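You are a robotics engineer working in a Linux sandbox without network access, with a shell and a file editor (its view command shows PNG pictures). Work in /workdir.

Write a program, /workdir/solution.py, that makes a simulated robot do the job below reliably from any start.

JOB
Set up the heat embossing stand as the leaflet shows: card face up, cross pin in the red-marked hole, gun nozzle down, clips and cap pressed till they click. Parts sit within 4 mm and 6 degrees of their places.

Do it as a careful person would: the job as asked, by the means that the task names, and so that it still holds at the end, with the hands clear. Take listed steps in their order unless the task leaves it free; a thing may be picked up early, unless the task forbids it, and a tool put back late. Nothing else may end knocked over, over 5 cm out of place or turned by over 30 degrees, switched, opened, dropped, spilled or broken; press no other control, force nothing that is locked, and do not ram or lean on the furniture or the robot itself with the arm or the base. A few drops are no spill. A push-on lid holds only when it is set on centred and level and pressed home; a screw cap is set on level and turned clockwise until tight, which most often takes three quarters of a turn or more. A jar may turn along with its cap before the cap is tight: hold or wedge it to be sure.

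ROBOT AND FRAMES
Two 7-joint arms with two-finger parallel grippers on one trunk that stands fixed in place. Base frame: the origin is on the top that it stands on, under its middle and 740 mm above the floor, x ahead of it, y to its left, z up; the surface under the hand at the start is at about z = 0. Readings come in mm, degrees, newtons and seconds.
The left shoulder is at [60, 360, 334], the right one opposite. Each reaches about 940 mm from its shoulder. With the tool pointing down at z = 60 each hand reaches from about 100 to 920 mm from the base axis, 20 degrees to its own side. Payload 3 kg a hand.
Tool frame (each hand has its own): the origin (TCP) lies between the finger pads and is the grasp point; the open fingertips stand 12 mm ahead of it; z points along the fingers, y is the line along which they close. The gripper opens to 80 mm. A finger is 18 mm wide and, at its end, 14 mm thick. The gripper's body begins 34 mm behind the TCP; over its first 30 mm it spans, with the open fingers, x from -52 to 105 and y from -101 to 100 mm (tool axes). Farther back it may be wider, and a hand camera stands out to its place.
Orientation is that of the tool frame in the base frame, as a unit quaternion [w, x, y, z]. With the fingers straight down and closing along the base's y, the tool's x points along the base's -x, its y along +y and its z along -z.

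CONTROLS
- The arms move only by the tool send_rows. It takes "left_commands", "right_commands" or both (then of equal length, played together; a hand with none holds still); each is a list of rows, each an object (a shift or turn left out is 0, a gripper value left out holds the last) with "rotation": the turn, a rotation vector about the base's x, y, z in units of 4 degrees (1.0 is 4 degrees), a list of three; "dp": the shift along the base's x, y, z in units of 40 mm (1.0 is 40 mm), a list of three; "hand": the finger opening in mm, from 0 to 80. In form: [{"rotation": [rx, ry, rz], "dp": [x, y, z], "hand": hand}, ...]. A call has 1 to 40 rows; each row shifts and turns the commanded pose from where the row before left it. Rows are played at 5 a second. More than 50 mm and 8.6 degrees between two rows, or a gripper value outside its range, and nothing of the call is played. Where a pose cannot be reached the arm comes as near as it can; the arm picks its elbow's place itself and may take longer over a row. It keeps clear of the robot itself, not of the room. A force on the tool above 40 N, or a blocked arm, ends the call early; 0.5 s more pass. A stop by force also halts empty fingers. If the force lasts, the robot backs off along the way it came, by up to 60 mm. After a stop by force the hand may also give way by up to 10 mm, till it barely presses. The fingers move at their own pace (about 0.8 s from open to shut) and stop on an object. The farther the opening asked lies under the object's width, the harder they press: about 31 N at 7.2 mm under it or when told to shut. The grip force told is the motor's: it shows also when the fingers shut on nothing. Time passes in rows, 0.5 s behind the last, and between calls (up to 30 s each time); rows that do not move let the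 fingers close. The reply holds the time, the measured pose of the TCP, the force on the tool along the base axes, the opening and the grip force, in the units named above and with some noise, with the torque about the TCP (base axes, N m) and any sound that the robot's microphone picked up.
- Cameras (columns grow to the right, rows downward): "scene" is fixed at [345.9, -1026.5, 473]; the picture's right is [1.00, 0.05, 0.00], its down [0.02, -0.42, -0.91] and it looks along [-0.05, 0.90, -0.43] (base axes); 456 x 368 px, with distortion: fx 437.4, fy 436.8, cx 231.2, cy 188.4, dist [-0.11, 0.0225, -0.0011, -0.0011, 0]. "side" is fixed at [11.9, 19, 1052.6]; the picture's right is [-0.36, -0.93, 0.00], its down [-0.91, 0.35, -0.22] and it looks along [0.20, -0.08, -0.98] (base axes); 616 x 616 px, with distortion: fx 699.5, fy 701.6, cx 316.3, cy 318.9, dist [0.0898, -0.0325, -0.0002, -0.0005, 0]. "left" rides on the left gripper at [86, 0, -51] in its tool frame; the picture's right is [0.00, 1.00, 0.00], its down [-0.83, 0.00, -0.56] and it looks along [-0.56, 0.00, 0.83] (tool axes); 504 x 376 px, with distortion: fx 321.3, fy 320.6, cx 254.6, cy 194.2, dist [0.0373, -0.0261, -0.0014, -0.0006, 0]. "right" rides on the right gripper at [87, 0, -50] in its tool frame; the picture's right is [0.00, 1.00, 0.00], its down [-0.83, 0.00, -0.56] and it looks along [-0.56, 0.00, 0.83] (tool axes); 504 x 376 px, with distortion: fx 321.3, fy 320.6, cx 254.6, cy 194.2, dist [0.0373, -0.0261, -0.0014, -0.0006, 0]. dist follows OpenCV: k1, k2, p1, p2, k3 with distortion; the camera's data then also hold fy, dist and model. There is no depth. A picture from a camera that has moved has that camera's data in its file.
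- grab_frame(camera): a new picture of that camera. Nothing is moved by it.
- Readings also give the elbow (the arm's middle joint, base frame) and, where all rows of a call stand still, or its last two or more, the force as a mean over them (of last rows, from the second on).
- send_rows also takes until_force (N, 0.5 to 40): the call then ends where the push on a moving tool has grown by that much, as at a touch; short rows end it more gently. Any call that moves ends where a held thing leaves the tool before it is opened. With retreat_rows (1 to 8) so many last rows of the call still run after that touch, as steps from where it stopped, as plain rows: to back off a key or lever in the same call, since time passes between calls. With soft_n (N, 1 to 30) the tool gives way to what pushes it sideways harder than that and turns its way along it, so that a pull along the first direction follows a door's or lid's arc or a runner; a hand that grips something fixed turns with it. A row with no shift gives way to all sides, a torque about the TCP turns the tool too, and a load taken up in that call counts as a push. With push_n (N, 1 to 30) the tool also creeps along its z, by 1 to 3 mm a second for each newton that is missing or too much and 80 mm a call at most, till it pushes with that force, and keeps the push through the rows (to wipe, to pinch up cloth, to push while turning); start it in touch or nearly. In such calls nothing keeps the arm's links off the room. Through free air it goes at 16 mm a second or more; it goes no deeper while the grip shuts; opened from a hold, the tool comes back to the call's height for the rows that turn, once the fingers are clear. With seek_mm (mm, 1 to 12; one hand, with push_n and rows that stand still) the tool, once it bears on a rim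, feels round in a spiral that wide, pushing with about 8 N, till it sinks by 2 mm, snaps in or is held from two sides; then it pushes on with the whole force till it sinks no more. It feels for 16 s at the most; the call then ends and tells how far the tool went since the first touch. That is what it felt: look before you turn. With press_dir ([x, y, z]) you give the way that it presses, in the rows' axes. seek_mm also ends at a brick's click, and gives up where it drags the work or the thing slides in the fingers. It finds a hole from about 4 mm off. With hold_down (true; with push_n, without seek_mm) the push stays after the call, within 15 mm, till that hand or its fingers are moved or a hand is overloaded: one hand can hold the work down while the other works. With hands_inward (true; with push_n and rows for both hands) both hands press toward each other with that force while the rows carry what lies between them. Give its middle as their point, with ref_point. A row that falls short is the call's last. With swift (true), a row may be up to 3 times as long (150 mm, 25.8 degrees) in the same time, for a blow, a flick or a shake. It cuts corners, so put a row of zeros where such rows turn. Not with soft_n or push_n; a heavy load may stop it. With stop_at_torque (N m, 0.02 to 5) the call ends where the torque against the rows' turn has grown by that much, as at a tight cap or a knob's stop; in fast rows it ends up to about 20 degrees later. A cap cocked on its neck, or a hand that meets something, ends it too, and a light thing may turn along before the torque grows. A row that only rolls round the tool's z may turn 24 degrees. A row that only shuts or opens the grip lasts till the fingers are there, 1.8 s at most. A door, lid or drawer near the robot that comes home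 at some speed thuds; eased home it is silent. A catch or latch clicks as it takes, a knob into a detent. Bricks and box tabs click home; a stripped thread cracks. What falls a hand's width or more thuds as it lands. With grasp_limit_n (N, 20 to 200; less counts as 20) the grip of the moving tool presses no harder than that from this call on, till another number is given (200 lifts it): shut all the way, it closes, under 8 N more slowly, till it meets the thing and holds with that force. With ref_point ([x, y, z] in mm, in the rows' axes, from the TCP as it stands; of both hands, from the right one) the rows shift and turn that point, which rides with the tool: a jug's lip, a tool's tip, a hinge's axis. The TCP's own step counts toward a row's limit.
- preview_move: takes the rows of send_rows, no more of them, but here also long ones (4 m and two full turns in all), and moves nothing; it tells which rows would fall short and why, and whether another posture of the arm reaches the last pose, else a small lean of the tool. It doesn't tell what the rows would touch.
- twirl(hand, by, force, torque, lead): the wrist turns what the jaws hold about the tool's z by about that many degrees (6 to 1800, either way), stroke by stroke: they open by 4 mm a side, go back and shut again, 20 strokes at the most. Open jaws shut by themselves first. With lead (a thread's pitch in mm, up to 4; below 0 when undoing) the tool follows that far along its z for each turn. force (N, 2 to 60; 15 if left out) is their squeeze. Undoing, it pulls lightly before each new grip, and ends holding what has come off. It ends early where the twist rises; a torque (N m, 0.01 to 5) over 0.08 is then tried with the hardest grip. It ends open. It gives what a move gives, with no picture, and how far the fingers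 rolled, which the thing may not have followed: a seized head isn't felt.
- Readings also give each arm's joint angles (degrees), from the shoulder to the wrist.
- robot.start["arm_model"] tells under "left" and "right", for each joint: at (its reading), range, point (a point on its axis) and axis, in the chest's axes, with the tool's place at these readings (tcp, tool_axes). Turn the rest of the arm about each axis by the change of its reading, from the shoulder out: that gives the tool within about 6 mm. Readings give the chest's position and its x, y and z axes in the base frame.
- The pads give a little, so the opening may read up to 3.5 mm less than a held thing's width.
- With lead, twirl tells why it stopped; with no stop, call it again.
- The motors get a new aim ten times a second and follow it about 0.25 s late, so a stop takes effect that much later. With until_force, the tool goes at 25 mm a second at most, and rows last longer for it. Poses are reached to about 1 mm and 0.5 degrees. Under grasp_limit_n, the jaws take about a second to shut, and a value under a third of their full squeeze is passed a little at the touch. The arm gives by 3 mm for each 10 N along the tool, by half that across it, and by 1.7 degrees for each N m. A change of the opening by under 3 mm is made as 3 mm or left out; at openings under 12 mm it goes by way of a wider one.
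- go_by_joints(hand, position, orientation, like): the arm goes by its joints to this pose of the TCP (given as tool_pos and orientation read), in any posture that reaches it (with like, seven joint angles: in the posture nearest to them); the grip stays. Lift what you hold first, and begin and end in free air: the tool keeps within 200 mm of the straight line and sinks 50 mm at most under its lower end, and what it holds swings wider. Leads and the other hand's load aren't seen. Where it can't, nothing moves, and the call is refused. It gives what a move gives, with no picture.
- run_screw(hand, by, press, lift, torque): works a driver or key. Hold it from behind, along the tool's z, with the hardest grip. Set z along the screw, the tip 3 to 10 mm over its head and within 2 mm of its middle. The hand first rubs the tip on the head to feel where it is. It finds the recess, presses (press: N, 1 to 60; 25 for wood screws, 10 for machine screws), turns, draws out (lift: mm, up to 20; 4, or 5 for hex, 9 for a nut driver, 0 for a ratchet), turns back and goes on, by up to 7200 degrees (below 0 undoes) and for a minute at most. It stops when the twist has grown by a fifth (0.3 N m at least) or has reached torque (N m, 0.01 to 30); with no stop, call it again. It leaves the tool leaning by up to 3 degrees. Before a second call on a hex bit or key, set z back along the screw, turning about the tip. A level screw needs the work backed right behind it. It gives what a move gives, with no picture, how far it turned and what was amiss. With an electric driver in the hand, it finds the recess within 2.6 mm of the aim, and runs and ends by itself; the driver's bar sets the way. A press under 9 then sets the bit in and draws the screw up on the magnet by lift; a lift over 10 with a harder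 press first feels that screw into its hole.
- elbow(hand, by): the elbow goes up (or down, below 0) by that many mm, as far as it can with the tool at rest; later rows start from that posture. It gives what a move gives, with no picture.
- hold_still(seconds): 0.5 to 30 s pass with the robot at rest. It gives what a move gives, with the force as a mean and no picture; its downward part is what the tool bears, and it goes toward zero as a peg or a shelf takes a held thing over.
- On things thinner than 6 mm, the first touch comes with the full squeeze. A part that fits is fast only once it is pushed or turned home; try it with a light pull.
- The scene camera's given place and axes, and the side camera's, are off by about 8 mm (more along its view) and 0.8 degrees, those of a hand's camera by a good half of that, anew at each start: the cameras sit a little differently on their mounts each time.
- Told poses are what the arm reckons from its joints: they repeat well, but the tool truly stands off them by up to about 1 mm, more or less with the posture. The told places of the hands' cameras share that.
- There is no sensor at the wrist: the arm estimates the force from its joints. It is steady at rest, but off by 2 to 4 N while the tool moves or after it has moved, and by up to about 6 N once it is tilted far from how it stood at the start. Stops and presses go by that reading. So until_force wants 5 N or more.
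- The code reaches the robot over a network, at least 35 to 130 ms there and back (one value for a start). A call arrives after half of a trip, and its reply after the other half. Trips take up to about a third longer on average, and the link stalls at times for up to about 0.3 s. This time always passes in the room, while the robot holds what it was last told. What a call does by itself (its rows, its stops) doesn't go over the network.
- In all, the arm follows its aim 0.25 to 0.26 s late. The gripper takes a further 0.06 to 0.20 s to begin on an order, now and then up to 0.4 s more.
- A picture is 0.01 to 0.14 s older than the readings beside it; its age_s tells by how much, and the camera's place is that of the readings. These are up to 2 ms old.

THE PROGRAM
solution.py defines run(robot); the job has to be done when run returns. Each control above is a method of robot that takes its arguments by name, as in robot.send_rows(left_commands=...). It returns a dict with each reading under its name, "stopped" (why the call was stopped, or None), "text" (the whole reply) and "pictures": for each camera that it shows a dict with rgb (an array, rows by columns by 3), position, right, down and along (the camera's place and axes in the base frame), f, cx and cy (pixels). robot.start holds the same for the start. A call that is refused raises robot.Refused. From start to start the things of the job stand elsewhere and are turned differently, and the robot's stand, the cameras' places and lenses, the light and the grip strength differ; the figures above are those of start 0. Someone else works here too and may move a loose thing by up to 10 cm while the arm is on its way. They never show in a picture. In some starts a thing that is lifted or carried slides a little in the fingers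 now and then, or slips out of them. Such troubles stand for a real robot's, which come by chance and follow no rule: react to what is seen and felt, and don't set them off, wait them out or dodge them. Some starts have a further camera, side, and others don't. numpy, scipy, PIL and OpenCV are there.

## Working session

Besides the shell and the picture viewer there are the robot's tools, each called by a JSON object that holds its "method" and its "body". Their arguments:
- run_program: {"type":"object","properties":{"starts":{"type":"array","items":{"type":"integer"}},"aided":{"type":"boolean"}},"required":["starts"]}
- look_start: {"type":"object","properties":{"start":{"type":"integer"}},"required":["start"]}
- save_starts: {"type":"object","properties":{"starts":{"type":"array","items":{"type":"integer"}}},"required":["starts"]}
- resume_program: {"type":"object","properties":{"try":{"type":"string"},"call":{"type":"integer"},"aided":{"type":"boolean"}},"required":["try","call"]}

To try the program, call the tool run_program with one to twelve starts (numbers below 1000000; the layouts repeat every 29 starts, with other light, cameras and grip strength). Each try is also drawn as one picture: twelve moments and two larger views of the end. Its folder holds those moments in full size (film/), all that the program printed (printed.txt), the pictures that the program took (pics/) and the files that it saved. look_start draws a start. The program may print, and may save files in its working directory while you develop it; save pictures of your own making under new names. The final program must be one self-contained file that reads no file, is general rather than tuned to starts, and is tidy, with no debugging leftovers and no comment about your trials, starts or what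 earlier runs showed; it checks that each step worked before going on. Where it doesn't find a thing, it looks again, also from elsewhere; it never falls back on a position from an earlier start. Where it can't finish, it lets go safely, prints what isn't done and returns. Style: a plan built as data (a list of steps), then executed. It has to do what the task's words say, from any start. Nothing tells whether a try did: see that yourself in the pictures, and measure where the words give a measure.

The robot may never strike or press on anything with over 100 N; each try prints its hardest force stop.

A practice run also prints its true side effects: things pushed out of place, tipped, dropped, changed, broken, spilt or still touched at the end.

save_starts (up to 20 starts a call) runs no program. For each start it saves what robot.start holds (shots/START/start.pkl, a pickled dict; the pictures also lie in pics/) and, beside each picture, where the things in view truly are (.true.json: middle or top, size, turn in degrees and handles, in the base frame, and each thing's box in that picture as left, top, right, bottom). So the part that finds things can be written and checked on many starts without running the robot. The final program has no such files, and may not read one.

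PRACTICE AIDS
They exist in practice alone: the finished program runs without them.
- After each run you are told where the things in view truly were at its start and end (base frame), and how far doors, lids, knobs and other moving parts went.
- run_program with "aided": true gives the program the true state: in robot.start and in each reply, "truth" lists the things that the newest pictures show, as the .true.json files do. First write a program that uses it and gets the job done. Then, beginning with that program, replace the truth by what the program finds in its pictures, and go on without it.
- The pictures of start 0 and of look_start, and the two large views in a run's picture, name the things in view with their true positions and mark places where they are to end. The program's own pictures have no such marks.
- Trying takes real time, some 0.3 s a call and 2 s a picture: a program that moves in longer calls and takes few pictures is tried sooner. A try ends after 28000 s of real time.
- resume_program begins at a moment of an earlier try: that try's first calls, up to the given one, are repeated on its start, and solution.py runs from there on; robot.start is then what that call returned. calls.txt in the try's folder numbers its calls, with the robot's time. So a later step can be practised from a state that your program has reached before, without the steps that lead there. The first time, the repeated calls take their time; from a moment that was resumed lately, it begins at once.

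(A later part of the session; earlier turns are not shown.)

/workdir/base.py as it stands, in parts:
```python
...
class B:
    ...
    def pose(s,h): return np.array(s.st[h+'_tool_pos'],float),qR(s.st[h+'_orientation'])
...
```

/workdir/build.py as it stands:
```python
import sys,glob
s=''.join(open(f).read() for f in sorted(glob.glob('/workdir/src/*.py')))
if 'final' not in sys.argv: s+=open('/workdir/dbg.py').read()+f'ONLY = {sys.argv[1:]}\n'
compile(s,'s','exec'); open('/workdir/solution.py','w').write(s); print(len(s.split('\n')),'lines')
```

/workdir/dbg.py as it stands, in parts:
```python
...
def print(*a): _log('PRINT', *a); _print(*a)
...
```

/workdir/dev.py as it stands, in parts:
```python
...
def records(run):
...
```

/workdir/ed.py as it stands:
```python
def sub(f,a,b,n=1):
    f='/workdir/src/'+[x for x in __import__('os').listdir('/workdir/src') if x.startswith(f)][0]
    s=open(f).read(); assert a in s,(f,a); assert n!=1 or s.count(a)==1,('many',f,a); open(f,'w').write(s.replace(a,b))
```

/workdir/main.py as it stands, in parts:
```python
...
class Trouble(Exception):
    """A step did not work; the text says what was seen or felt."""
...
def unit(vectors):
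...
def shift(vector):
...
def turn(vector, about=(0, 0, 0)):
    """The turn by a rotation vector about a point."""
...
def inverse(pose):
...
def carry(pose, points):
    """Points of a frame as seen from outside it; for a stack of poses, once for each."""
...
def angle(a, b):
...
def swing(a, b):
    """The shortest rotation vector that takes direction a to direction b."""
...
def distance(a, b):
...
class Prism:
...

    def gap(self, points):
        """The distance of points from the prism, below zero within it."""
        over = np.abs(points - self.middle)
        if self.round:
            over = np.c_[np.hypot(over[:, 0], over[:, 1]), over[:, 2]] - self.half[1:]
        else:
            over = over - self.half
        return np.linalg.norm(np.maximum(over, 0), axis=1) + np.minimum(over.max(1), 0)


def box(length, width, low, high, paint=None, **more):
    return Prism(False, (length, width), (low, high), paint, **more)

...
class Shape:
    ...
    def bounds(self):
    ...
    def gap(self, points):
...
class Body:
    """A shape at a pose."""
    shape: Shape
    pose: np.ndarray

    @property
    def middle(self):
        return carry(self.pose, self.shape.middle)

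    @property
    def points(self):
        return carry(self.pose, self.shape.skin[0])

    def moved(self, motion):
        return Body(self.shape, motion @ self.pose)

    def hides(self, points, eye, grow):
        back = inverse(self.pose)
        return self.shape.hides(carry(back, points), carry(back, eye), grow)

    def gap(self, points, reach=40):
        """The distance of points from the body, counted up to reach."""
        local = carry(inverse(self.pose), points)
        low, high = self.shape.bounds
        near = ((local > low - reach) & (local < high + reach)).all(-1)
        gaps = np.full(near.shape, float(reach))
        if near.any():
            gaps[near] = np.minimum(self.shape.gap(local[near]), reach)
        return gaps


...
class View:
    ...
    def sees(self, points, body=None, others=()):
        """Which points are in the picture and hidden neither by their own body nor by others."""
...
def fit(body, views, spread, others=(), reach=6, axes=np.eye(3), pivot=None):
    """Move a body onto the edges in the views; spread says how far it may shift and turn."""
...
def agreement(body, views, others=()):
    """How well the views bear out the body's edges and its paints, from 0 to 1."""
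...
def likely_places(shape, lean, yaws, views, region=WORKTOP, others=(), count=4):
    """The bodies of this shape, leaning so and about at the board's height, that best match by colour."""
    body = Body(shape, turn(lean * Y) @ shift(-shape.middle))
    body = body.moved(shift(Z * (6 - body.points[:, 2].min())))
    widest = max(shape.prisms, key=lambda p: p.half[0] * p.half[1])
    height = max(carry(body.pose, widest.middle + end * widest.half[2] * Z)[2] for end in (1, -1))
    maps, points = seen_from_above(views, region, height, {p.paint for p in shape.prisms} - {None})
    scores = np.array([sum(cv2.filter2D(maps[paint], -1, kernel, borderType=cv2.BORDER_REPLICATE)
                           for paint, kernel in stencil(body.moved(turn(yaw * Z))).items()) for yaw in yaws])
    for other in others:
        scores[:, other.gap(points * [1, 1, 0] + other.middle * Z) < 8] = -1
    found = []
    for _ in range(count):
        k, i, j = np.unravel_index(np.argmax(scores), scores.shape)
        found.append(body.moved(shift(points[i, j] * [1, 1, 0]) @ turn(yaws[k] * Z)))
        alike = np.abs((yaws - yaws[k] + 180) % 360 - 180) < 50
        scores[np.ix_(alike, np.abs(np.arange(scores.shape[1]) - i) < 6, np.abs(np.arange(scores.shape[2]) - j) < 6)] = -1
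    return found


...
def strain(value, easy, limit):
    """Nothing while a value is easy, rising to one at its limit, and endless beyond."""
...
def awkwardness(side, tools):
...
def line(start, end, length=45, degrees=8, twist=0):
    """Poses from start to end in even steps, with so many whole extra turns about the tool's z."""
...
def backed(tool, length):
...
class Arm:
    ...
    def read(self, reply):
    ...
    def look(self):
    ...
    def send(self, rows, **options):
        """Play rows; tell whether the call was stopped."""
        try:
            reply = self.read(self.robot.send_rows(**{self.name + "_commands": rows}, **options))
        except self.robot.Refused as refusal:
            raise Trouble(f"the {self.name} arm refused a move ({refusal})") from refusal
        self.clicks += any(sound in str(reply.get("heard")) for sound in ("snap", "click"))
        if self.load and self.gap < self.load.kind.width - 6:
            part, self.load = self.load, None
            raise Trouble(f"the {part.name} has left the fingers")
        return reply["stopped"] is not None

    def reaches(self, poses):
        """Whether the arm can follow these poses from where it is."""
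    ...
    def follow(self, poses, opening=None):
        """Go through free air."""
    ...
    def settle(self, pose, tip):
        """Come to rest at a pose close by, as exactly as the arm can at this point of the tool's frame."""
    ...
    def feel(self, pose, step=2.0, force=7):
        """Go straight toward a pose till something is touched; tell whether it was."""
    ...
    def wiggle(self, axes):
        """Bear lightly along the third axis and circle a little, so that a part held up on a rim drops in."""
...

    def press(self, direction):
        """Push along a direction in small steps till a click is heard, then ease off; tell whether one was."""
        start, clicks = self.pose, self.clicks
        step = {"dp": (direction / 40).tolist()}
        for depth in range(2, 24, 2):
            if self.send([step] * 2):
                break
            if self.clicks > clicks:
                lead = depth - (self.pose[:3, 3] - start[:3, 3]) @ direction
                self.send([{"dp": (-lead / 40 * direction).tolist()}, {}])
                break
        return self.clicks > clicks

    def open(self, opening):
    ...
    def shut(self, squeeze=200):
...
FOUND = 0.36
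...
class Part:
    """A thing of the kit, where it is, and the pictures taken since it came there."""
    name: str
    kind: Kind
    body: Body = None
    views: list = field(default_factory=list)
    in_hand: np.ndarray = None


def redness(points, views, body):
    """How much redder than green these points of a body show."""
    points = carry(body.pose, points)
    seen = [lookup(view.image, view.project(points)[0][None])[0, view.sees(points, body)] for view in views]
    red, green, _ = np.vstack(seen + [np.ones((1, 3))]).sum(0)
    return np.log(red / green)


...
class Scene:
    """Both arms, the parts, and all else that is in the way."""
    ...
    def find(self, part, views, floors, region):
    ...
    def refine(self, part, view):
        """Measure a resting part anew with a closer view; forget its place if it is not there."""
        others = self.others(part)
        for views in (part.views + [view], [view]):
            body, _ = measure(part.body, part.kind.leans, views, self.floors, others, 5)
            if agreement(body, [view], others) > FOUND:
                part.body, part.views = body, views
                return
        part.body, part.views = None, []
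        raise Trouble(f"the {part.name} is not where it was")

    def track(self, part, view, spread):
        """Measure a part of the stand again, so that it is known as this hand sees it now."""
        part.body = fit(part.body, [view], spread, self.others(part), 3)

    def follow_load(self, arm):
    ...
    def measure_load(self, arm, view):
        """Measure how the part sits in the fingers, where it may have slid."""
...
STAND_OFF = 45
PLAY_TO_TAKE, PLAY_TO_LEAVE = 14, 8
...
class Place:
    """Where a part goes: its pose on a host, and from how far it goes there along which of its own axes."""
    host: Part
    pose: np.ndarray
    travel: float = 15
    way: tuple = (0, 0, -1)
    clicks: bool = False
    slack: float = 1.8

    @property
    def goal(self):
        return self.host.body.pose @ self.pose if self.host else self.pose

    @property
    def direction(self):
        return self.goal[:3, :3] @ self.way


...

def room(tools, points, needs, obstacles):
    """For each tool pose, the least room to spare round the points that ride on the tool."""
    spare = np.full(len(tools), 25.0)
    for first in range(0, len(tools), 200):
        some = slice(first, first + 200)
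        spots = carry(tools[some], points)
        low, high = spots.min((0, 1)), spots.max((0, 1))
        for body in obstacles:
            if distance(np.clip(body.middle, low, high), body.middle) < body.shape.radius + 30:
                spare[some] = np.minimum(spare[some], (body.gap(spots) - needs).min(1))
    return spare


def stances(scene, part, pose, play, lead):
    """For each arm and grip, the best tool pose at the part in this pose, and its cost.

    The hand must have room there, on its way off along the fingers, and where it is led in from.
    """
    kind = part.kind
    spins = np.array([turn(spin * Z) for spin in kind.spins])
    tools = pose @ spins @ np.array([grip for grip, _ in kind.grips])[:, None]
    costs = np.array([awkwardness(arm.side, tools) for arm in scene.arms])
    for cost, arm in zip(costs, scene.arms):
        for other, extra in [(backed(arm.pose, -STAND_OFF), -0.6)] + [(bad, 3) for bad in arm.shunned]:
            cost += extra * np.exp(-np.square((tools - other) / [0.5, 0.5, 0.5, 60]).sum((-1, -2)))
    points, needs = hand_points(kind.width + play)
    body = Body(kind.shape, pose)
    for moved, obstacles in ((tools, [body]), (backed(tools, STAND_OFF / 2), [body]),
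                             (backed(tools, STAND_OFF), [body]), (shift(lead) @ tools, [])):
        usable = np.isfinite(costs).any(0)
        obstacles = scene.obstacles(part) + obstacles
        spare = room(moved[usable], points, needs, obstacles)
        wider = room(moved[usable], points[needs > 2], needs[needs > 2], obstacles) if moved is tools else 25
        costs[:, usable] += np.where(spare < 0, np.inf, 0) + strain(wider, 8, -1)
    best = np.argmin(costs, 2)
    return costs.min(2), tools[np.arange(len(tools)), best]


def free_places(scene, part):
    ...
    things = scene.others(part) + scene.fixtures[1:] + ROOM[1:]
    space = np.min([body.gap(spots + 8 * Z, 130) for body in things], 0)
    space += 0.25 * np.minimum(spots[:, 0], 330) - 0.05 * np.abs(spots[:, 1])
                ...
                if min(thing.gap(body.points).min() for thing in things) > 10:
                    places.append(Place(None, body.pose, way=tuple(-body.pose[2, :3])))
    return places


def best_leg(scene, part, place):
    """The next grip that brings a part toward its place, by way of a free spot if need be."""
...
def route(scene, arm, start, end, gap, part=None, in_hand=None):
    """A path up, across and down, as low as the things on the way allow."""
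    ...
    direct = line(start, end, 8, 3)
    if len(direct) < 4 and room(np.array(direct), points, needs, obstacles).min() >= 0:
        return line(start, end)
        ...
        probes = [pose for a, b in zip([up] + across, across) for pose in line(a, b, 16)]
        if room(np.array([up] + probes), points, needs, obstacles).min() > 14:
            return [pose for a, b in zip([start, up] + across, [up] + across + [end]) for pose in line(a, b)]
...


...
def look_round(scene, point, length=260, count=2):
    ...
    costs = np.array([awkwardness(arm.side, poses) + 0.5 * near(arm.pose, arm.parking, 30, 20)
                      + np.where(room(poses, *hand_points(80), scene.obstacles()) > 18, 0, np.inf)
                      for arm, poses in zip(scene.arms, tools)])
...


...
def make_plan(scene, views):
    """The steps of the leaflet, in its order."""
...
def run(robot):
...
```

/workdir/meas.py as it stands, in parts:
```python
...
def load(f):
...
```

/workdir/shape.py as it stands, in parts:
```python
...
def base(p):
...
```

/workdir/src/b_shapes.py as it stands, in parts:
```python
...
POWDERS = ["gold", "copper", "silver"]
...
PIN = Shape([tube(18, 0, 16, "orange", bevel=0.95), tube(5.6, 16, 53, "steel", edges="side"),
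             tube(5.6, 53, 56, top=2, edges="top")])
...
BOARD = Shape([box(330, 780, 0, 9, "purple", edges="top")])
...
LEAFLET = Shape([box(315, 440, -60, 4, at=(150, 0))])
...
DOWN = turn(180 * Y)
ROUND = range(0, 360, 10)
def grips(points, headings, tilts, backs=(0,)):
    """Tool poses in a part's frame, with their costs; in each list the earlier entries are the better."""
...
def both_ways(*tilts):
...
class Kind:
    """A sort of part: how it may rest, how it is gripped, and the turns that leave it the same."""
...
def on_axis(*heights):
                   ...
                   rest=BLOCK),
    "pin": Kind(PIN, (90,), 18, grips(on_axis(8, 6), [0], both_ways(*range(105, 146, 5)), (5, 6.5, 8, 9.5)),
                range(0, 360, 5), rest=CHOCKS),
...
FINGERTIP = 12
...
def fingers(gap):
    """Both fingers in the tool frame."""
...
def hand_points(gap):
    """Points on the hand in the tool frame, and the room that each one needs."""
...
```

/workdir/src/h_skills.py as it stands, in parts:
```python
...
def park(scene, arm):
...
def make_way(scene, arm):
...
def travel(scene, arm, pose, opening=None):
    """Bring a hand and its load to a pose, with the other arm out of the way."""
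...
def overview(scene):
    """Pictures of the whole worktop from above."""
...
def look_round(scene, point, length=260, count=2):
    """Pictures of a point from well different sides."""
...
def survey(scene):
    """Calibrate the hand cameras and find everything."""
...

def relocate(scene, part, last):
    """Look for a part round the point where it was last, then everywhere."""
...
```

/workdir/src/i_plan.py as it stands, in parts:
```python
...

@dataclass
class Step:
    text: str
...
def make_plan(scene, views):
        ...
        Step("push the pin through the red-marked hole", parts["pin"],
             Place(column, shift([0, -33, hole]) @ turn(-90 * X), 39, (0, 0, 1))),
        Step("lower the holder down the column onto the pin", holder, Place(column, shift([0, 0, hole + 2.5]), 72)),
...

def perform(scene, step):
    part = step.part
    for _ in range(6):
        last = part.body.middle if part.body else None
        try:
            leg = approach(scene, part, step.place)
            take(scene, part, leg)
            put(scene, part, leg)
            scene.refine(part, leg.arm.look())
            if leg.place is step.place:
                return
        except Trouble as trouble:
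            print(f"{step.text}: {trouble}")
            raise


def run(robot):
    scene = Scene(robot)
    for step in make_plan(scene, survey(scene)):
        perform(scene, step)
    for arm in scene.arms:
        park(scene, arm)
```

```bash
cd /workdir && python3 - <<'E'
from ed import sub
# ---- geometry
sub('a','''    def gap(self, points, reach=40):
        """The distance of points from the body, counted up to reach."""
        local = carry(inverse(self.pose), points)
        low, high = self.shape.bounds
        near = ((local > low - reach) & (local < high + reach)).all(-1)
        gaps = np.full(near.shape, float(reach))
        if near.any():
            gaps[near] = np.minimum(self.shape.gap(local[near]), reach)
        return gaps
''','''    def gap(self, points):
        """The distance of points from the body, below zero within it."""
        return self.shape.gap(carry(inverse(self.pose), points))

    def close(self, points, reach):
        """The indices of the points that may lie within reach of the body."""
        middle, half = self.middle, np.abs(self.pose[:3, :3]) @ np.ptp(self.shape.bounds, axis=0) / 2 + reach
        found = np.flatnonzero(points[:, 2] < middle[2] + half[2])
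        for axis in (1, 0):
            found = found[np.abs(points[found, axis] - middle[axis]) < half[axis]]
        return found
''')
sub('d','''        scores[:, other.gap(points * [1, 1, 0] + other.middle * Z) < 8] = -1''','''        gaps = other.gap(points.reshape(-1, 3) * [1, 1, 0] + other.middle * Z)
        scores[:, gaps.reshape(points.shape[:2]) < 8] = -1''')
sub('b','''    "pin": Kind(PIN, (90,), 18, grips(on_axis(8, 6), [0], both_ways(*range(105, 146, 5)), (5, 6.5, 8, 9.5)),''',
'''    "pin": Kind(PIN, (90,), 18, grips(on_axis(8, 6), [0], [125, 118, 132, 111, 139, 90, -90], (5, 6.5, 8, 9.5)),''')
sub('g','''def room(tools, points, needs, obstacles):
    """For each tool pose, the least room to spare round the points that ride on the tool."""
    spare = np.full(len(tools), 25.0)
    for first in range(0, len(tools), 200):
        some = slice(first, first + 200)
        spots = carry(tools[some], points)
        low, high = spots.min((0, 1)), spots.max((0, 1))
        for body in obstacles:
            if distance(np.clip(body.middle, low, high), body.middle) < body.shape.radius + 30:
                spare[some] = np.minimum(spare[some], (body.gap(spots) - needs).min(1))
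    return spare
''','''def room(tools, points, needs, obstacles, enough=20):
    """For each tool pose, the room to spare round each point that rides on the tool, up to enough."""
    spots = carry(np.reshape(tools, (-1, 4, 4)), points).reshape(-1, 3)
    reach = enough + needs.max()
    gaps = np.full(len(spots), reach, float)
    for body in obstacles:
        close = body.close(spots, reach)
        if len(close):
            gaps[close] = np.minimum(gaps[close], body.gap(spots[close]))
    return gaps.reshape(-1, len(points)) - needs


def crowding(tools, gap, obstacles):
    """For each tool pose, a cost for the hand's nearness to obstacles, endless where it would touch."""
    points, needs = hand_points(round(gap))
    costs = np.full(len(tools), np.inf)
    likely = np.flatnonzero(room(tools, points[::23], needs[::23], obstacles, 1).min(1) >= 0)
    for some in np.array_split(likely, len(likely) // 300 + 1):
        spare = room(tools[some], points, needs, obstacles, 8)
        costs[some] = np.where(spare.min(1) < 0, np.inf, strain(spare[:, needs > 2].min(1), 8, -1))
    return costs
''')
sub('g','''    points, needs = hand_points(kind.width + play)
    body = Body(kind.shape, pose)
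    for moved, obstacles in ((tools, [body]), (backed(tools, STAND_OFF / 2), [body]),
                             (backed(tools, STAND_OFF), [body]), (shift(lead) @ tools, [])):
        usable = np.isfinite(costs).any(0)
        obstacles = scene.obstacles(part) + obstacles
        spare = room(moved[usable], points, needs, obstacles)
        wider = room(moved[usable], points[needs > 2], needs[needs > 2], obstacles) if moved is tools else 25
        costs[:, usable] += np.where(spare < 0, np.inf, 0) + strain(wider, 8, -1)
''','''    body = Body(kind.shape, pose)
    for moved, weight, more in ((tools, 1, [body]), (backed(tools, STAND_OFF / 2), 0.01, [body]),
                                (backed(tools, STAND_OFF), 0.01, [body]), (shift(lead) @ tools, 0.3, [])):
        usable = np.isfinite(costs).any(0)
        costs[:, usable] += weight * crowding(moved[usable], kind.width + play, scene.obstacles(part) + more)
''')
sub('g','''body.gap(spots + 8 * Z, 130) for body in things], 0)''','''body.gap(spots + 8 * Z) for body in things], 0).clip(0, 130)''')
sub('g','room(np.array(direct), points','room(direct, points')
sub('g','room(np.array([up] + probes), points','room([up] + probes, points')
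sub('h','room(poses, *hand_points(80), scene.obstacles()) > 18','room(poses, *hand_points(80), scene.obstacles()).min(1) > 18')
E
cat > t7.py <<'E'
from dev import *
"offline planner timing from a run's record"
class Rob:
    def __init__(s,n): s.start=pickle.load(open(f'shots/{n}/start.pkl','rb'))
def scene_of(run,n):
    rec,view=records(run); r=[r for r in rec if r['n']<=n][-1]; sc=Scene(Rob(int(run.split('start')[1])%29))
    for k,b in r['bodies'].items(): (sc.base if k=='base' else sc.parts[k]).body=b
    b=sc.base.body.pose; sc.board=Body(BOARD,shift([b[0,3]-45,b[1,3],0])); sc.fixtures=[sc.board,Body(LEAFLET,shift([578,-145,0])@turn(-61*Y))]
    for a in sc.arms: a.pose=a.parking
    return sc
def tl(p): return f"{p[:3,3].round()} tilt {angle(p[:3,2],-Z):.0f} cam {np.degrees(np.arctan2(p[1,0],p[0,0])):.0f}"
if __name__=='__main__':
  sc=scene_of('018_start1',62); print(len(hand_points(30)[0]))
  main.ring_colours=lambda *a:POWDERS
  for st in make_plan(sc,[]):
    if st.part.name=='pin': st.place.pose[2,3]=87
    if st.part.name=='holder': st.place.pose[2,3]=89.5
    t=time.time()
    try: l=best_leg(sc,st.part,st.place); print(st.part.name,l.arm.name,tl(l.taking),'->',tl(l.leaving),l.place is not st.place,f'{time.time()-t:.1f}s')
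    except Trouble as e: print(e,f'{time.time()-t:.1f}s')
    st.part.body=Body(st.part.kind.shape,st.place.goal)
E
python3 t7.py
```

```text
1027
no grip on the tile leaves the hand enough room 1.0s
no grip on the card leaves the hand enough room 0.1s
first clip right [305. 264.  26.] tilt 0 cam -70 -> [ 402. -118.   51.] tilt 0 cam -100 False 0.5s
second clip right [183. 184.  17.] tilt 0 cam -60 -> [403. -12.  51.] tilt 0 cam -80 False 0.5s
gold pot left [ 225. -139.   40.] tilt 0 cam 60 -> [ 380. -186.   54.] tilt 0 cam 80 False 0.8s
copper pot left [ 235. -192.   40.] tilt 0 cam 60 -> [ 430. -186.   54.] tilt 0 cam 50 False 0.5s
silver pot left [ 164. -110.   31.] tilt 0 cam 60 -> [ 480. -186.   54.] tilt 0 cam 50 False 0.5s
column left [479. -65. 158.] tilt 0 cam 91 -> [478. -65. 159.] tilt 0 cam 90 False 0.1s
pin left [ 405. -308.   26.] tilt 5 cam 90 -> [481. 215.  26.] tilt 5 cam 90 True 1.9s
holder right [384.  96.  24.] tilt 15 cam -0 -> [447. -65. 127.] tilt 15 cam -0 False 0.1s
cap right [251.  53.  22.] tilt 0 cam -70 -> [478. -65. 187.] tilt 0 cam -100 False 0.5s
gun right [ 496. -370.   32.] tilt 0 cam -90 -> [402. -65. 189.] tilt 90 cam -130 False 0.6s
```

```bash
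cd /workdir && python3 - <<'E'
from ed import sub
# ---- scene
sub('f','''    views: list = field(default_factory=list)
    in_hand: np.ndarray = None
''','''    views: list = field(default_factory=list)
    in_hand: np.ndarray = None
    last_seen: np.ndarray = None
    placed: bool = False
    clicked: bool = False

    def lose(self):
        if self.body:
            self.last_seen = self.body.middle
        self.body, self.views = None, []
''')
sub('f','''        part.body, part.views = None, []
        raise Trouble(f"the {part.name} is not where it was")

    def track(self, part, view, spread):
        """Measure a part of the stand again, so that it is known as this hand sees it now."""
        part.body = fit(part.body, [view], spread, self.others(part), 3)
''','''        part.lose()
        raise Trouble(f"the {part.name} is not where it was")

    def missing(self, view):
        """The loose parts that this view should show well and does not."""
        found = []
        for part in self.parts.values():
            if part.body and not part.placed and distance(part.body.middle, view.eye) < 300:
                others, points = self.others(part), part.body.points
                if view.sees(points, None, others).mean() > 0.7:
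                    if agreement(fit(part.body, [view], [4] * 6, others, 4), [view], others) < FOUND / 2:
                        found.append(part)
        return found

    def track(self, part, view):
        """Measure a part of the stand again, so that it is known as this hand sees it now."""
        spread = (1, 1, 0.7, 0.2, 0.2, 0.7) if part is self.base else (1, 1, 0.7, 1.5, 1.5, 1.5)
        part.body = fit(part.body, [view], spread, self.others(part), 3, pivot=part.body.pose[:3, 3])
''')
sub('e','''            part, self.load = self.load, None
            raise''','''            part, self.load = self.load, None
            part.last_seen, part.body = self.pose[:3, 3], None
            raise''')
sub('e','''    def press(self, direction):
        """Push along a direction in small steps till a click is heard, then ease off; tell whether one was."""
        start, clicks = self.pose, self.clicks
        step = {"dp": (direction / 40).tolist()}
        for depth in range(2, 24, 2):
            if self.send([step] * 2):
                break
            if self.clicks > clicks:
                lead = depth - (self.pose[:3, 3] - start[:3, 3]) @ direction
                self.send([{"dp": (-lead / 40 * direction).tolist()}, {}])
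                break
        return self.clicks > clicks
''','''    def press(self, direction, step=1.0):
        """Push along a direction till a click is heard or the force stops the arm, then ease off."""
        start, clicks = self.pose, self.clicks
        for depth in np.arange(2 * step, 24, 2 * step):
            if self.send([{"dp": (step / 40 * direction).tolist()}] * 2):
                return
            if self.clicks > clicks:
                break
        lead = depth - (self.pose[:3, 3] - start[:3, 3]) @ direction
        self.send([{"dp": (-lead / 40 * direction).tolist()}, {}])
''')
sub('g','''    @property
    def direction(self):
        return self.goal[:3, :3] @ self.way
''','''    @property
    def direction(self):
        return self.goal[:3, :3] @ self.way

    def holds(self, part):
        """Whether the part, as last measured, sits here."""
        off, middle, spins = inverse(self.goal) @ part.body.pose, part.kind.shape.middle, part.kind.spins
        spin = np.degrees(np.arctan2(off[1, 0], off[0, 0]))
        return (distance(carry(off, middle), middle) < 3.2 and angle(off[:3, 2], Z) < 5
                and np.abs((spin - np.array(spins) + 180) % 360 - 180).min() < 5.1)

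    def on_way(self, part):
        """Whether the part is somewhere on the last straight stretch to this place."""
        off = carry(inverse(self.goal) @ part.body.pose, part.kind.shape.middle) - part.kind.shape.middle
        return np.linalg.norm(np.cross(off, self.way)) < 8 and -self.travel < off @ self.way < 10


def resting_place(pose):
    return Place(None, pose, way=tuple(-pose[2, :3]))
''')
sub('g','places.append(Place(None, body.pose, way=tuple(-body.pose[2, :3])))','places.append(resting_place(body.pose))')
s=open('src/h_skills.py').read()
a=s.index('def relocate'); 
s=s[:a]+'''def relocate(scene, part):
    """Look for a part round the point where it was last, then everywhere."""
    part.lose()
    if part.last_seen is not None:
        spot = np.array([*part.last_seen[:2], 10])
        scene.find(part, look_round(scene, spot, 340, 3), scene.floors,
                   (spot[:2] - 160, np.minimum(spot[:2] + 160, scene.region[1])))
    if not part.body:
        scene.find(part, overview(scene), scene.floors, scene.region)
    if not part.body:
        raise Trouble(f"the {part.name} was not found")


# ---------------------------------------------------------------- taking and placing

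NUDGES = [(0, 0), (0, 0), (1.5, 0), (-1.5, 0), (0, 1.5), (0, -1.5), (2, 2), (-2, -2), (2, -2), (-2, 2)]


def feasible(scene, part, leg):
    """Whether the arm can go through with a leg; the end that it cannot reach is shunned from now on."""
    arm, before = leg.arm, backed(leg.taking, STAND_OFF)
    hover = shift(-leg.place.travel * leg.place.direction) @ leg.leaving
    make_way(scene, arm)
    path = route(scene, arm, arm.pose, before, 80) + line(before, leg.taking)
    if not arm.reaches(path):
        arm.shunned.append(leg.taking)
        return False
    path += route(scene, arm, leg.taking, hover, part.kind.width, part, inverse(leg.grip)) + line(hover, leg.leaving)
    if not arm.reaches(path):
        arm.shunned.append(leg.leaving)
        return False
    return True


def approach(scene, part, place):
    """Plan a leg and look at the part from just before the grip, till plan and picture agree."""
    looked, doubted = None, []
    for _ in range(14):
        leg = best_leg(scene, part, place)
        arm, before = leg.arm, backed(leg.taking, STAND_OFF)
        if not feasible(scene, part, leg):
            continue
        if looked is arm and near(arm.pose, before, 12, 12):
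            return leg
        travel(scene, arm, before, min(80, part.kind.width + 30))
        looked, view = arm, arm.look()
        scene.refine(part, view)
        for other in scene.missing(view):
            if other not in doubted + [part]:
                print(f"The {other.name} seems to have been moved.")
                looked, doubted = None, doubted + [other]
                relocate(scene, other)
    raise Trouble(f"no arm reaches the {part.name} and its place")


def take(scene, part, leg):
    arm, kind = leg.arm, part.kind
    arm.follow(line(arm.pose, backed(leg.taking, STAND_OFF)) * 2, min(80, kind.width + PLAY_TO_TAKE))
    for rest, step in ((5, 5), (0, 2), (0, 2)):
        if not near(arm.pose, leg.taking, 0.7, 0.7):
            touched = arm.feel(backed(leg.taking, rest), step)
    if touched and not near(arm.pose, leg.taking, 2, 2):
        arm.shunned.append(leg.taking)
        raise Trouble(f"the hand touched something on its way to the {part.name}")
    arm.shut(kind.squeeze)
    if not kind.width - 4 < arm.gap < kind.width + 2.5:
        raise Trouble(f"the fingers shut to {arm.gap:.0f} mm, which does not fit the {part.name}")
    held = inverse(arm.pose) @ leg.taking
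    centred = shift(-held[1, 3] * Y) @ turn(swing(held[:3, 1], Y), held[:3, 3]) @ held
    arm.load, part.in_hand, part.views = part, centred @ inverse(leg.grip), []
    part.placed = part.clicked = False


def feel_home(arm, home, place):
    """Go on toward the tool's pose at the place while there is headway; tell how far short it ends."""
    direction, before = place.direction, np.inf
    across = unit(np.cross(direction, [0.9, 0.1, 0.1]))
    for _ in range(6):
        left = (home[:3, 3] - arm.pose[:3, 3]) @ direction
        arm.feel(shift((left + place.beyond) * direction) @ arm.pose, force=7 if np.isinf(before) else 10)
        short = (home[:3, 3] - arm.pose[:3, 3]) @ direction
        if short < place.slack or short > before - 1:
            break
        before = short
        arm.wiggle(np.c_[across, np.cross(direction, across), direction])
    return short


def put(scene, part, leg):
    """Bring the part to its place and feel it home, with small nudges while it is held up short."""
    arm, place, clicks = leg.arm, leg.place, leg.arm.clicks
    spin = inverse(place.goal) @ leg.leaving @ inverse(leg.grip)
    tip = np.ptp(part.kind.shape.bounds, axis=0) / 2 * place.way

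    def tool_at(depth, nudge=(0, 0)):
        return shift(depth * place.direction) @ place.goal @ shift([*nudge, 0]) @ spin @ inverse(part.in_hand)

    def draw_back():
        depth = (arm.pose[:3, 3] - tool_at(0)[:3, 3]) @ place.direction
        arm.follow(line(arm.pose, shift(-(depth + place.travel) * place.direction) @ arm.pose, 8))

    scene.follow_load(arm)
    if place.on_way(part):
        draw_back()
    travel(scene, arm, tool_at(-place.travel))
    for nudge in NUDGES:
        view = arm.look()
        scene.measure_load(arm, view)
        if place.host:
            scene.track(place.host, view)
        if not near(tool_at(0), leg.leaving, 40, 30):
            raise Trouble(f"the {part.name} has slid too far in the fingers")
        arm.settle(tool_at(-place.travel, nudge), carry(part.in_hand, part.kind.shape.middle + tip))
        short = feel_home(arm, tool_at(0, nudge), place)
        if short < place.slack:
            break
        draw_back()
    else:
        raise Trouble(f"the {part.name} is held up {short:.0f} mm short of its place")
    if place.clicks and arm.clicks == clicks:
        arm.press(place.direction)
    part.clicked = arm.clicks > clicks
    let_go(scene, arm)


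def let_go(scene, arm):
    """Open the fingers a little and draw them off."""
    if arm.load:
        scene.follow_load(arm)
    arm.open(arm.gap + PLAY_TO_LEAVE + 1)
    arm.follow(line(arm.pose, backed(arm.pose, STAND_OFF), 10))


def put_back(scene, part, leg):
    """Return a part to where it was taken from; failing that, lower it till it touches something."""
    arm = leg.arm
    try:
        put(scene, part, replace(leg, leaving=leg.taking, place=resting_place(leg.taking @ inverse(leg.grip))))
    except Trouble:
        if arm.load:
            arm.feel(shift(-arm.pose[2, 3] * Z) @ arm.pose)
        let_go(scene, arm)


def move(scene, part, place):
    """Carry a part one leg toward its place and look where it has come to rest."""
    leg = approach(scene, part, place)
    try:
        take(scene, part, leg)
        put(scene, part, leg)
    except Trouble:
        if leg.arm.load:
            put_back(scene, part, leg)
        else:
            let_go(scene, leg.arm)
        raise
    check(scene, part, leg.place, [leg.arm.look()])
    if not leg.place.holds(part):
        check(scene, part, leg.place, look_round(scene, part.body.middle, 220))


def check(scene, part, place, views):
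    """Measure a part that has been set down, and what it rests on."""
    for view in views:
        if place.host:
            scene.track(place.host, view)
        scene.refine(part, view)


def press_home(scene, part, place):
    """Press on top of a part with the shut fingers."""
    top = part.kind.shape.bounds[1][2] + FINGERTIP
    tools = np.array([part.body.pose @ shift(top * Z) @ turn(heading * Z) @ DOWN for heading in ROUND])
    costs = np.array([awkwardness(arm.side, tools) for arm in scene.arms]) + crowding(tools, 0, scene.obstacles(part))
    if np.isinf(costs.min()):
        raise Trouble(f"there is no room to press the {part.name}")
    index = np.unravel_index(np.argmin(costs), costs.shape)
    arm, tool = scene.arms[index[0]], tools[index[1]]
    travel(scene, arm, backed(tool, STAND_OFF))
    arm.shut()
    arm.feel(backed(tool, -4), 3)
    clicks = arm.clicks
    for step in (1.0, 2.5, 4.0):
        if arm.clicks == clicks:
            arm.press(place.direction, step)
    part.clicked = arm.clicks > clicks
    arm.follow(line(arm.pose, backed(tool, STAND_OFF), 10), 50)
    check(scene, part, place, [arm.look()])
'''
open('src/h_skills.py','w').write(s)
sub('g','''    slack: float = 1.8
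''','''    slack: float = 1.8
    beyond: float = 2
''')
sub('i','39, (0, 0, 1))),','39, (0, 0, 1), beyond=0)),')
s=open('src/i_plan.py').read()
a=s.index('def perform')
s=s[:a]+'''def perform(scene, step):
    """Work on a step till a picture shows the part in its place and, where it should, it has clicked."""
    part, place = step.part, step.place
    for _ in range(TRIES):
        try:
            if not part.body:
                relocate(scene, part)
            if not place.holds(part):
                move(scene, part, place)
            elif place.clicks and not part.clicked:
                press_home(scene, part, place)
            part.placed = place.holds(part) and (part.clicked or not place.clicks)
        except Trouble as trouble:
            print(f"Trying again, as {trouble}.")
        if part.placed:
            return
    raise Trouble(f"the {part.name} could not be brought to its place")


def run(robot):
    scene, plan = Scene(robot), []
    try:
        plan = make_plan(scene, survey(scene))
        for step in plan:
            perform(scene, step)
        print("The stand is set up.")
    except Trouble as trouble:
        print(f"Stopping, as {trouble}.")
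        print("Not done:", "; ".join(step.text for step in plan if not step.part.placed) or "everything")
    for arm in scene.arms:
        try:
            park(scene, arm)
        except Trouble as trouble:
            print(f"Not parked, as {trouble}.")
'''
s=s.replace('''@dataclass
class Step''','''TRIES = 8


@dataclass
class Step''')
open('src/i_plan.py','w').write(s)
E
python3 build.py column pin holder cap gun
```

```text
1695 lines
```

{"method": "run_program", "body": {"starts": [1], "aided": true}}

```text
start 1: the program ran to its end; ended at 666 s after 366 calls; force stops 0; side effects: none; picture: runs/019_start1/film.png
truly, at the start (base frame, mm): gold powder pot middle [225.0, -139.0, 28.0], turned -62.0 degrees; copper powder pot middle [235.0, -192.0, 28.0], turned -88.0 degrees; silver powder pot middle [164.0, -110.0, 19.0], turned 80.0 degrees; white tile middle [549.0, 155.0, 13.0], turned 175.0 degrees; powdered card middle [380.0, 205.0, 20.0], turned -90.0 degrees; square column middle [490.0, 85.0, 88.0], turned -90.0 degrees; cross pin middle [406.0, -288.0, 18.0], turned 152.0 degrees; holder arm middle [372.0, 95.0, 25.0], turned -90.0 degrees; cordless heat gun middle [496.0, -360.0, 32.0], turned -180.0 degrees; red clip middle [184.0, 184.0, 9.0], turned 178.0 degrees; red clip middle [306.0, 264.0, 18.0], turned 46.0 degrees; column cap middle [251.0, 53.0, 17.0], turned 21.0 degrees; heat stand leaflet middle [676.0, -145.0, 133.0], turned -89.0 degrees; napkin middle [431.0, 461.0, 27.0], its own corners [[329.0, 567.0, 45.0], [367.0, 430.0, 0.0], [522.0, 366.0, 8.0], [581.0, 447.0, 15.0]], 23% lying open; stand base middle [430.0, -100.0, 31.0], turned -90.0 degrees; purple project board middle [385.0, -100.0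, 16.0], turned -90.0 degrees
truly, at the end (base frame, mm): gold powder pot middle [226.0, -138.0, 28.0], turned -62.0 degrees; copper powder pot middle [236.0, -191.0, 28.0], turned -88.0 degrees; silver powder pot middle [164.0, -110.0, 19.0], turned 80.0 degrees; white tile middle [549.0, 156.0, 13.0], turned 175.0 degrees; powdered card middle [380.0, 206.0, 20.0], turned -90.0 degrees; square column middle [477.0, -64.0, 102.0], turned -90.0 degrees; cross pin middle [477.0, -71.0, 110.0], turned 1.0 degrees; holder arm middle [433.0, -64.0, 126.0], turned -90.0 degrees; cordless heat gun middle [396.0, -64.0, 175.0], turned -93.0 degrees; red clip middle [184.0, 184.0, 9.0], turned 178.0 degrees; red clip middle [306.0, 265.0, 18.0], turned 46.0 degrees; column cap middle [474.0, -64.0, 181.0], turned -9.0 degrees
The stand is set up.
```

```bash
cd /workdir && grep -v '^\[39 ..\] find' runs/019_start1/log.txt | head -150
```

```text
[39 56] leg column right [490. 86. 143.] tilt 0 cam -90 -> [478. -65. 159.] tilt 0 cam -90 0.1s
[45 95] refine column e[-0.1 0.7 -0.2] lean 0.0/0 yaw 0.7/-90 0.68 13
[45 95] leg column right [490. 86. 145.] tilt 0 cam -89 -> [478. -65. 159.] tilt 0 cam -90 0.1s
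[51 102] shut 19.9 [35. 26. 11. 112. -8. 42. -40.] [531. 0. 42. -45.]
[54 106] load column e[0.6 -0.1 -0.4] lean 0.4/0 yaw 0.5/-90 0.77
[54 106] track base e[0.5 0.1 -1.2] lean 0.0/0 yaw -0.1/-90 0.56
[55 107] settle [0. 0.6 -0. ] [25. 6. 10. 134. -1. 40. -54.] [430. 0. 41. -55.]
[56 112] short 0.7
[60 116] track base e[0.4 0.1 -1.3] lean 0.1/0 yaw -0.2/-90 0.54
[60 116] refine column e[0.4 -0.1 -1. ] lean 0.0/0 yaw 0.9/-90 0.80 1
[60 116] leg pin left [405. -308. 26.] tilt 5 cam 89 -> [270. -69. 26.] tilt 5 cam 90 STAGE 1.8s
[66 129] refine pin e[-0.9 -0.1 -0. ] lean 90.0/91 0.57 13
[66 129] leg pin left [404. -308. 26.] tilt 5 cam 89 -> [270. -69. 26.] tilt 5 cam 90 STAGE 1.8s
[73 139] shut 16.6 [52. 61. 17. 72. -26. 48. -15.] [662. 5. 46. -26.]
[76 142] load pin e[-1. -0.3 1.5] lean 86.6/91 0.53
[77 144] settle [0.1 0. 0.1] [31. 27. 27. 140. -19. 17. -16.] [397. 9. 17. -34.]
[78 147] feel touch [0.4 -0.2 2.9] F [0.9, -0.2, -0.9] gap 16.3
[78 147] short 0.9
[82 151] refine pin e[-0.5 -2. -2.3] lean 90.0/91 0.69 1
[88 160] refine pin e[-0.5 0.3 -0. ] lean 90.0/91 0.68 2
[88 160] refine pin e[-0.4 0.2 -0. ] lean 90.0/91 0.61 3
[88 160] leg pin left [271. -73. 25.] tilt 21 cam 90 -> [478. -93. 117.] tilt 23 cam 95 0.5s
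[93 165] refine pin e[-0.4 0.2 -0. ] lean 90.0/91 0.65 4
[93 165] leg pin left [271. -73. 25.] tilt 21 cam 90 -> [478. -93. 117.] tilt 23 cam 95 0.5s
[99 173] shut 16.6 [34. 36. 31. 123. -36. 51. 2.] [474. 9. 45. -18.]
[102 178] load pin e[-0.8 0.4 1.9] lean 86.7/92 0.61
[102 178] track column e[-0.1 -1.5 -1. ] lean 0.9/0 yaw 0.4/-90 0.37
[103 179] settle [0.1 -0. 0. ] [31. 42. 28. 94. -42. 66. -10.] [593. 20. 59. -24.]
[104 181] feel touch [-0.6 -29.1 -0.2] F [0.2, -0.1, -0.8] gap 16.6
[105 186] wiggle [477.2 -122.3 115.8] [3.5, -4.3, 0.0]
[106 188] feel touch [0. -28.6 -0.7] F [1.6, -0.3, -0.5] gap 16.6
[106 188] short 28.6
[109 190] load pin e[-1.6 0.1 2.5] lean 89.3/88 0.50
[109 190] track column e[-1. -0.8 -1. ] lean 0.4/0 yaw 0.5/-90 0.47
[111 192] settle [-0.1 0.3 0.1] [31. 42. 28. 95. -41. 65. -10.] [591. 19. 58. -25.]
[112 194] feel touch [0.1 -29.4 -0.6] F [1.6, 0.3, -0.9] gap 16.6
[113 199] wiggle [476.8 -122.1 116.2] [1.8, -3.1, 0.2]
[114 201] feel touch [0.2 -29.3 0.3] F [0.9, -1.1, 0.5] gap 16.6
[114 201] short 29.3
[117 203] load pin e[-1.2 0.6 2.6] lean 89.9/87 0.48
[117 203] track column e[-1.3 -0.7 -1. ] lean 0.4/0 yaw 0.6/-90 0.61
[121 208] settle [-0.1 -0.2 0.2] [31. 41. 28. 95. -41. 64. -10.] [589. 20. 57. -25.]
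[122 210] feel touch [0.1 -29.8 -0.2] F [2.4, -1.8, -0.8] gap 16.6
[123 215] wiggle [477.7 -122. 116.6] [1.8, -5.0, -0.9]
[124 216] feel touch [0.1 -29.7 -0.5] F [1.3, 0.2, -0.7] gap 16.6
[124 216] short 29.7
[127 218] load pin e[-1.2 -0.5 2. ] lean 90.0/86 0.19
[127 218] track column e[-0.3 -0.8 -1. ] lean 1.3/0 yaw 0.2/-90 0.71
[128 220] settle [-0. -0.3 -0.3] [32. 41. 27. 95. -42. 64. -9.] [588. 21. 57. -24.]
[129 222] feel touch [-0.3 -29.4 0.5] F [-0.8, -0.9, -0.2] gap 16.6
[130 227] wiggle [475.6 -121.8 116.4] [2.7, -4.7, 1.1]
[131 228] feel touch [-0.3 -29.3 0. ] F [1.6, -1.5, 1.9] gap 16.6
[131 228] short 29.2
[134 230] load pin e[-1.1 -0.4 2.8] lean 89.9/86 0.59
[134 230] track column e[-0.9 -1.2 -1.1] lean 2.2/0 yaw -0.0/-90 0.44
[136 233] settle [-0. 0.3 -0.2] [33. 41. 26. 95. -42. 64. -8.] [589. 22. 58. -23.]
[137 235] feel touch [-0.2 -29. 0.7] F [2.0, -0.5, 1.0] gap 16.6
[138 240] wiggle [475.8 -121.8 114.7] [1.8, -4.5, 0.2]
[139 242] feel touch [-0.7 -28.8 0.2] F [1.0, -2.1, 1.6] gap 16.6
[139 242] short 28.8
[142 244] load pin e[-1.5 0.3 2.2] lean 89.5/86 0.54
[142 244] track column e[-0.8 -0.9 -1.1] lean 2.8/0 yaw 0.0/-90 0.43
[143 245] settle [-0.1 0.3 -0.1] [33. 40. 26. 96. -42. 64. -8.] [587. 22. 57. -23.]
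[144 247] feel touch [-0.3 -28.9 0.7] F [1.4, -0.8, 0.9] gap 16.6
[145 252] wiggle [475.2 -121.3 118. ] [3.1, -5.5, 1.6]
[146 254] feel touch [-1. -28.6 -0.3] F [0.1, -1.3, 0.9] gap 16.6
[146 254] short 28.6
[149 256] load pin e[-1.1 -0.1 2.5] lean 89.4/85 0.55
[149 256] track column e[-0.8 -2.2 -1.1] lean 3.1/0 yaw -0.0/-90 0.33
[153 260] settle [-0.6 0. -0. ] [34. 41. 25. 96. -43. 64. -8.] [587. 23. 57. -22.]
[154 263] feel touch [0.2 -28.8 0.1] F [1.3, 0.8, -0.5] gap 16.6
[155 268] wiggle [477.4 -121.5 113.4] [2.9, -3.7, 1.5]
[156 269] feel touch [-1.5 -28.5 -0.2] F [2.1, -0.7, 0.2] gap 16.6
[156 269] short 28.5
[159 271] load pin e[-1.1 0.4 4. ] lean 89.0/84 0.31
[159 271] track column e[-0.8 -2.1 -1.1] lean 3.3/0 yaw 0.3/-90 0.39
[161 274] settle [-0.3 0.1 0.2] [34. 40. 25. 97. -42. 63. -8.] [583. 22. 56. -22.]
[162 276] feel touch [-0.2 -28.3 -0.3] F [2.4, -0.2, 0.4] gap 16.6
[163 281] wiggle [473. -121.2 116.8] [3.6, -4.8, 1.0]
[164 283] feel touch [-0. -28.2 0.2] F [1.2, -0.3, 0.9] gap 16.6
[164 283] short 28.2
[167 285] load pin e[-1.1 -0.3 1.4] lean 93.6/83 0.68
[167 285] track column e[-0.3 -0.7 -1.1] lean 3.3/0 yaw 0.4/-90 0.19
[173 292] settle [-0.2 0.3 0.5] [35. 41. 24. 94. -42. 67. -8.] [596. 24. 61. -21.]
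[174 294] feel touch [-0.3 -30.1 0.1] F [0.5, 1.4, 0.5] gap 16.6
[175 299] wiggle [477.1 -119.3 119.6] [0.8, 0.6, 2.2]
[176 302] short -0.1
[180 306] track column e[0.4 -0.7 -1. ] lean 2.8/0 yaw 1.3/-90 0.30
[180 306] refine pin e[-1.2 0.5 0.2] lean 90.0/93 0.76 1
[180 306] leg holder right [384. 96. 24.] tilt 15 cam 0 -> [446. -65. 125.] tilt 18 cam 1 0.1s
[186 318] refine holder e[-0.1 0.1 -0. ] lean 0.0/0 yaw 0.3/-90 0.50 13
[186 318] leg holder right [384. 96. 24.] tilt 15 cam 0 -> [446. -65. 125.] tilt 18 cam 1 0.1s
[192 326] shut 13.4 [44. 34. 8. 124. -53. 20. -80.] [457. 18. 13. -110.]
[195 330] load holder e[-0.8 0.3 -0.5] lean 2.2/3 yaw 0.9/-89 0.68
[195 330] track column e[1.4 -0. -0.9] lean 2.2/0 yaw 1.4/-90 0.67
[196 331] settle [0.2 0.1 0.1] [22. -2. 15. 148. -28. 23. -119.] [355. 16. 23. -132.]
[197 336] feel touch [-1.3 0.7 42.9] F [-0.7, -1.0, 2.5] gap 13.4
[198 340] wiggle [446.7 -63.8 165.4] [-2.6, -1.6, 2.4]
[199 342] feel touch [-1.2 0.9 41.1] F [-1.4, -1.6, 1.9] gap 13.4
[200 347] wiggle [447. -63.7 163.2] [-2.3, -1.3, 1.1]
[201 348] feel touch [-1.6 0.8 38.6] F [-1.7, -2.8, 2.3] gap 13.4
[202 353] wiggle [447.3 -63.6 162.3] [-2.4, -1.5, 3.6]
[203 354] feel touch [-1.6 0.7 37.7] F [-2.3, -1.0, 2.9] gap 13.4
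[203 354] short 35.7
[206 357] load holder e[-0.4 0.5 -0.9] lean 2.0/3 yaw 1.4/-89 0.72
[206 357] track column e[2. 0.3 -0.9] lean 2.0/0 yaw 1.5/-89 0.66
[206 357] settle [-0.3 0.2 -0.2] [22. -2. 16. 147. -28. 23. -119.] [356. 16. 23. -132.]
[207 362] feel touch [-0.7 0.6 40.9] F [-0.2, 0.4, 0.1] gap 13.4
[208 367] wiggle [447.6 -63.3 164.2] [-2.0, -2.1, 1.9]
[209 368] feel touch [-1.6 1. 39.4] F [-1.5, -2.2, 1.1] gap 13.4
[210 373] wiggle [447.4 -62.8 162.2] [-2.8, -1.7, 1.4]
[211 374] feel touch [-0.9 0.2 37.2] F [-2.1, -0.7, 0.4] gap 13.4
[212 379] wiggle [447.7 -63.1 160.3] [-3.8, -1.6, 1.5]
[213 381] feel touch [-1.3 0.7 35.2] F [-0.7, -1.1, 1.2] gap 13.4
[214 385] wiggle [447.4 -62.6 159.2] [-2.9, -1.6, 4.7]
[215 387] feel touch [-1. 0.3 34.2] F [-2.0, -0.5, 2.3] gap 13.4
[215 387] short 32.2
[218 390] load holder e[-0.6 0.6 -1. ] lean 1.9/2 yaw 1.5/-89 0.72
[218 390] track column e[2. 0.3 -0.9] lean 1.9/0 yaw 1.5/-89 0.66
[226 398] settle [0.5 0.5 0.1] [21. -2. 16. 147. -28. 23. -120.] [358. 15. 23. -132.]
[227 403] feel touch [-1.8 0.5 43.1] F [-2.3, -1.3, 2.1] gap 13.4
[228 408] wiggle [449.1 -63.2 166.3] [-2.7, -0.8, 1.5]
[229 409] feel touch [-1.1 0.6 41.4] F [-2.3, -1.4, 1.9] gap 13.4
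[230 414] wiggle [449.1 -63.2 164.6] [-4.3, -0.5, 1.9]
[231 415] feel touch [-1.1 0.6 39.5] F [-2.0, -0.6, 1.8] gap 13.4
[232 420] wiggle [449.2 -63.3 163.5] [-5.5, -0.4, 3.6]
[233 422] feel touch [-1.1 0.6 38.7] F [-3.8, -0.2, 2.6] gap 13.4
[233 422] short 36.7
[236 424] load holder e[-0.2 0. -1.1] lean 1.6/2 yaw 1.4/-89 0.71
[236 424] track column e[2.5 0.5 -1. ] lean 1.7/0 yaw 1.4/-89 0.65
[241 430] settle [0.5 0. -0.4] [21. -2. 17. 147. -27. 23. -119.] [356. 15. 23. -132.]
[242 435] feel touch [-0.1 1.1 33.9] F [-1.4, -2.3, 0.1] gap 13.4
[243 440] wiggle [447.9 -62.6 156.9] [-1.3, -1.8, 0.3]
[244 441] feel touch [-1.1 0.1 25.9] F [-2.9, -1.2, 2.8] gap 13.4
[245 446] wiggle [448.3 -62.8 149. ] [-2.3, -1.8, -0.1]
[246 448] feel touch [-0.7 0.4 23.8] F [-1.8, -2.2, 0.5] gap 13.4
[247 453] wiggle [448.1 -63. 146.7] [-2.5, -0.8, 0.5]
[248 454] feel touch [-0.7 0.3 21.3] F [-2.2, -0.6, 0.2] gap 13.4
[249 459] wiggle [448.3 -62.8 144.1] [-3.1, -1.4, 1.1]
[250 460] feel touch [-0.6 0.2 18.7] F [-2.8, -1.3, 0.8] gap 13.4
[251 465] wiggle [448.7 -63.2 142.2] [-2.8, -0.9, 0.1]
[252 467] feel touch [-1.1 0.8 12.5] F [-1.4, -0.4, -1.5] gap 13.4
[253 472] wiggle [448.8 -63. 135.8] [-5.4, -1.4, 2.4]
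[253 472] short 10.5
[256 475] load holder e[-0.4 0.2 -0.7] lean 1.3/1 yaw 1.1/-89 0.73
[256 475] track column e[2.6 0.4 -1.1] lean 1.5/0 yaw 1.4/-89 0.67
[260 480] settle [0.5 0.1 -0.2] [20. -2. 18. 147. -28. 22. -118.] [356. 16. 22. -132.]
[261 484] feel touch [-0.6 0.6 36.8] F [-1.6, -0.2, -1.5] gap 13.4
[262 489] wiggle [449.4 -62.2 160.6] [-1.0, 0.1, 1.0]
[263 491] feel touch [-1. 0.4 35. ] F [-1.0, -0.3, -0.5] gap 13.4
```

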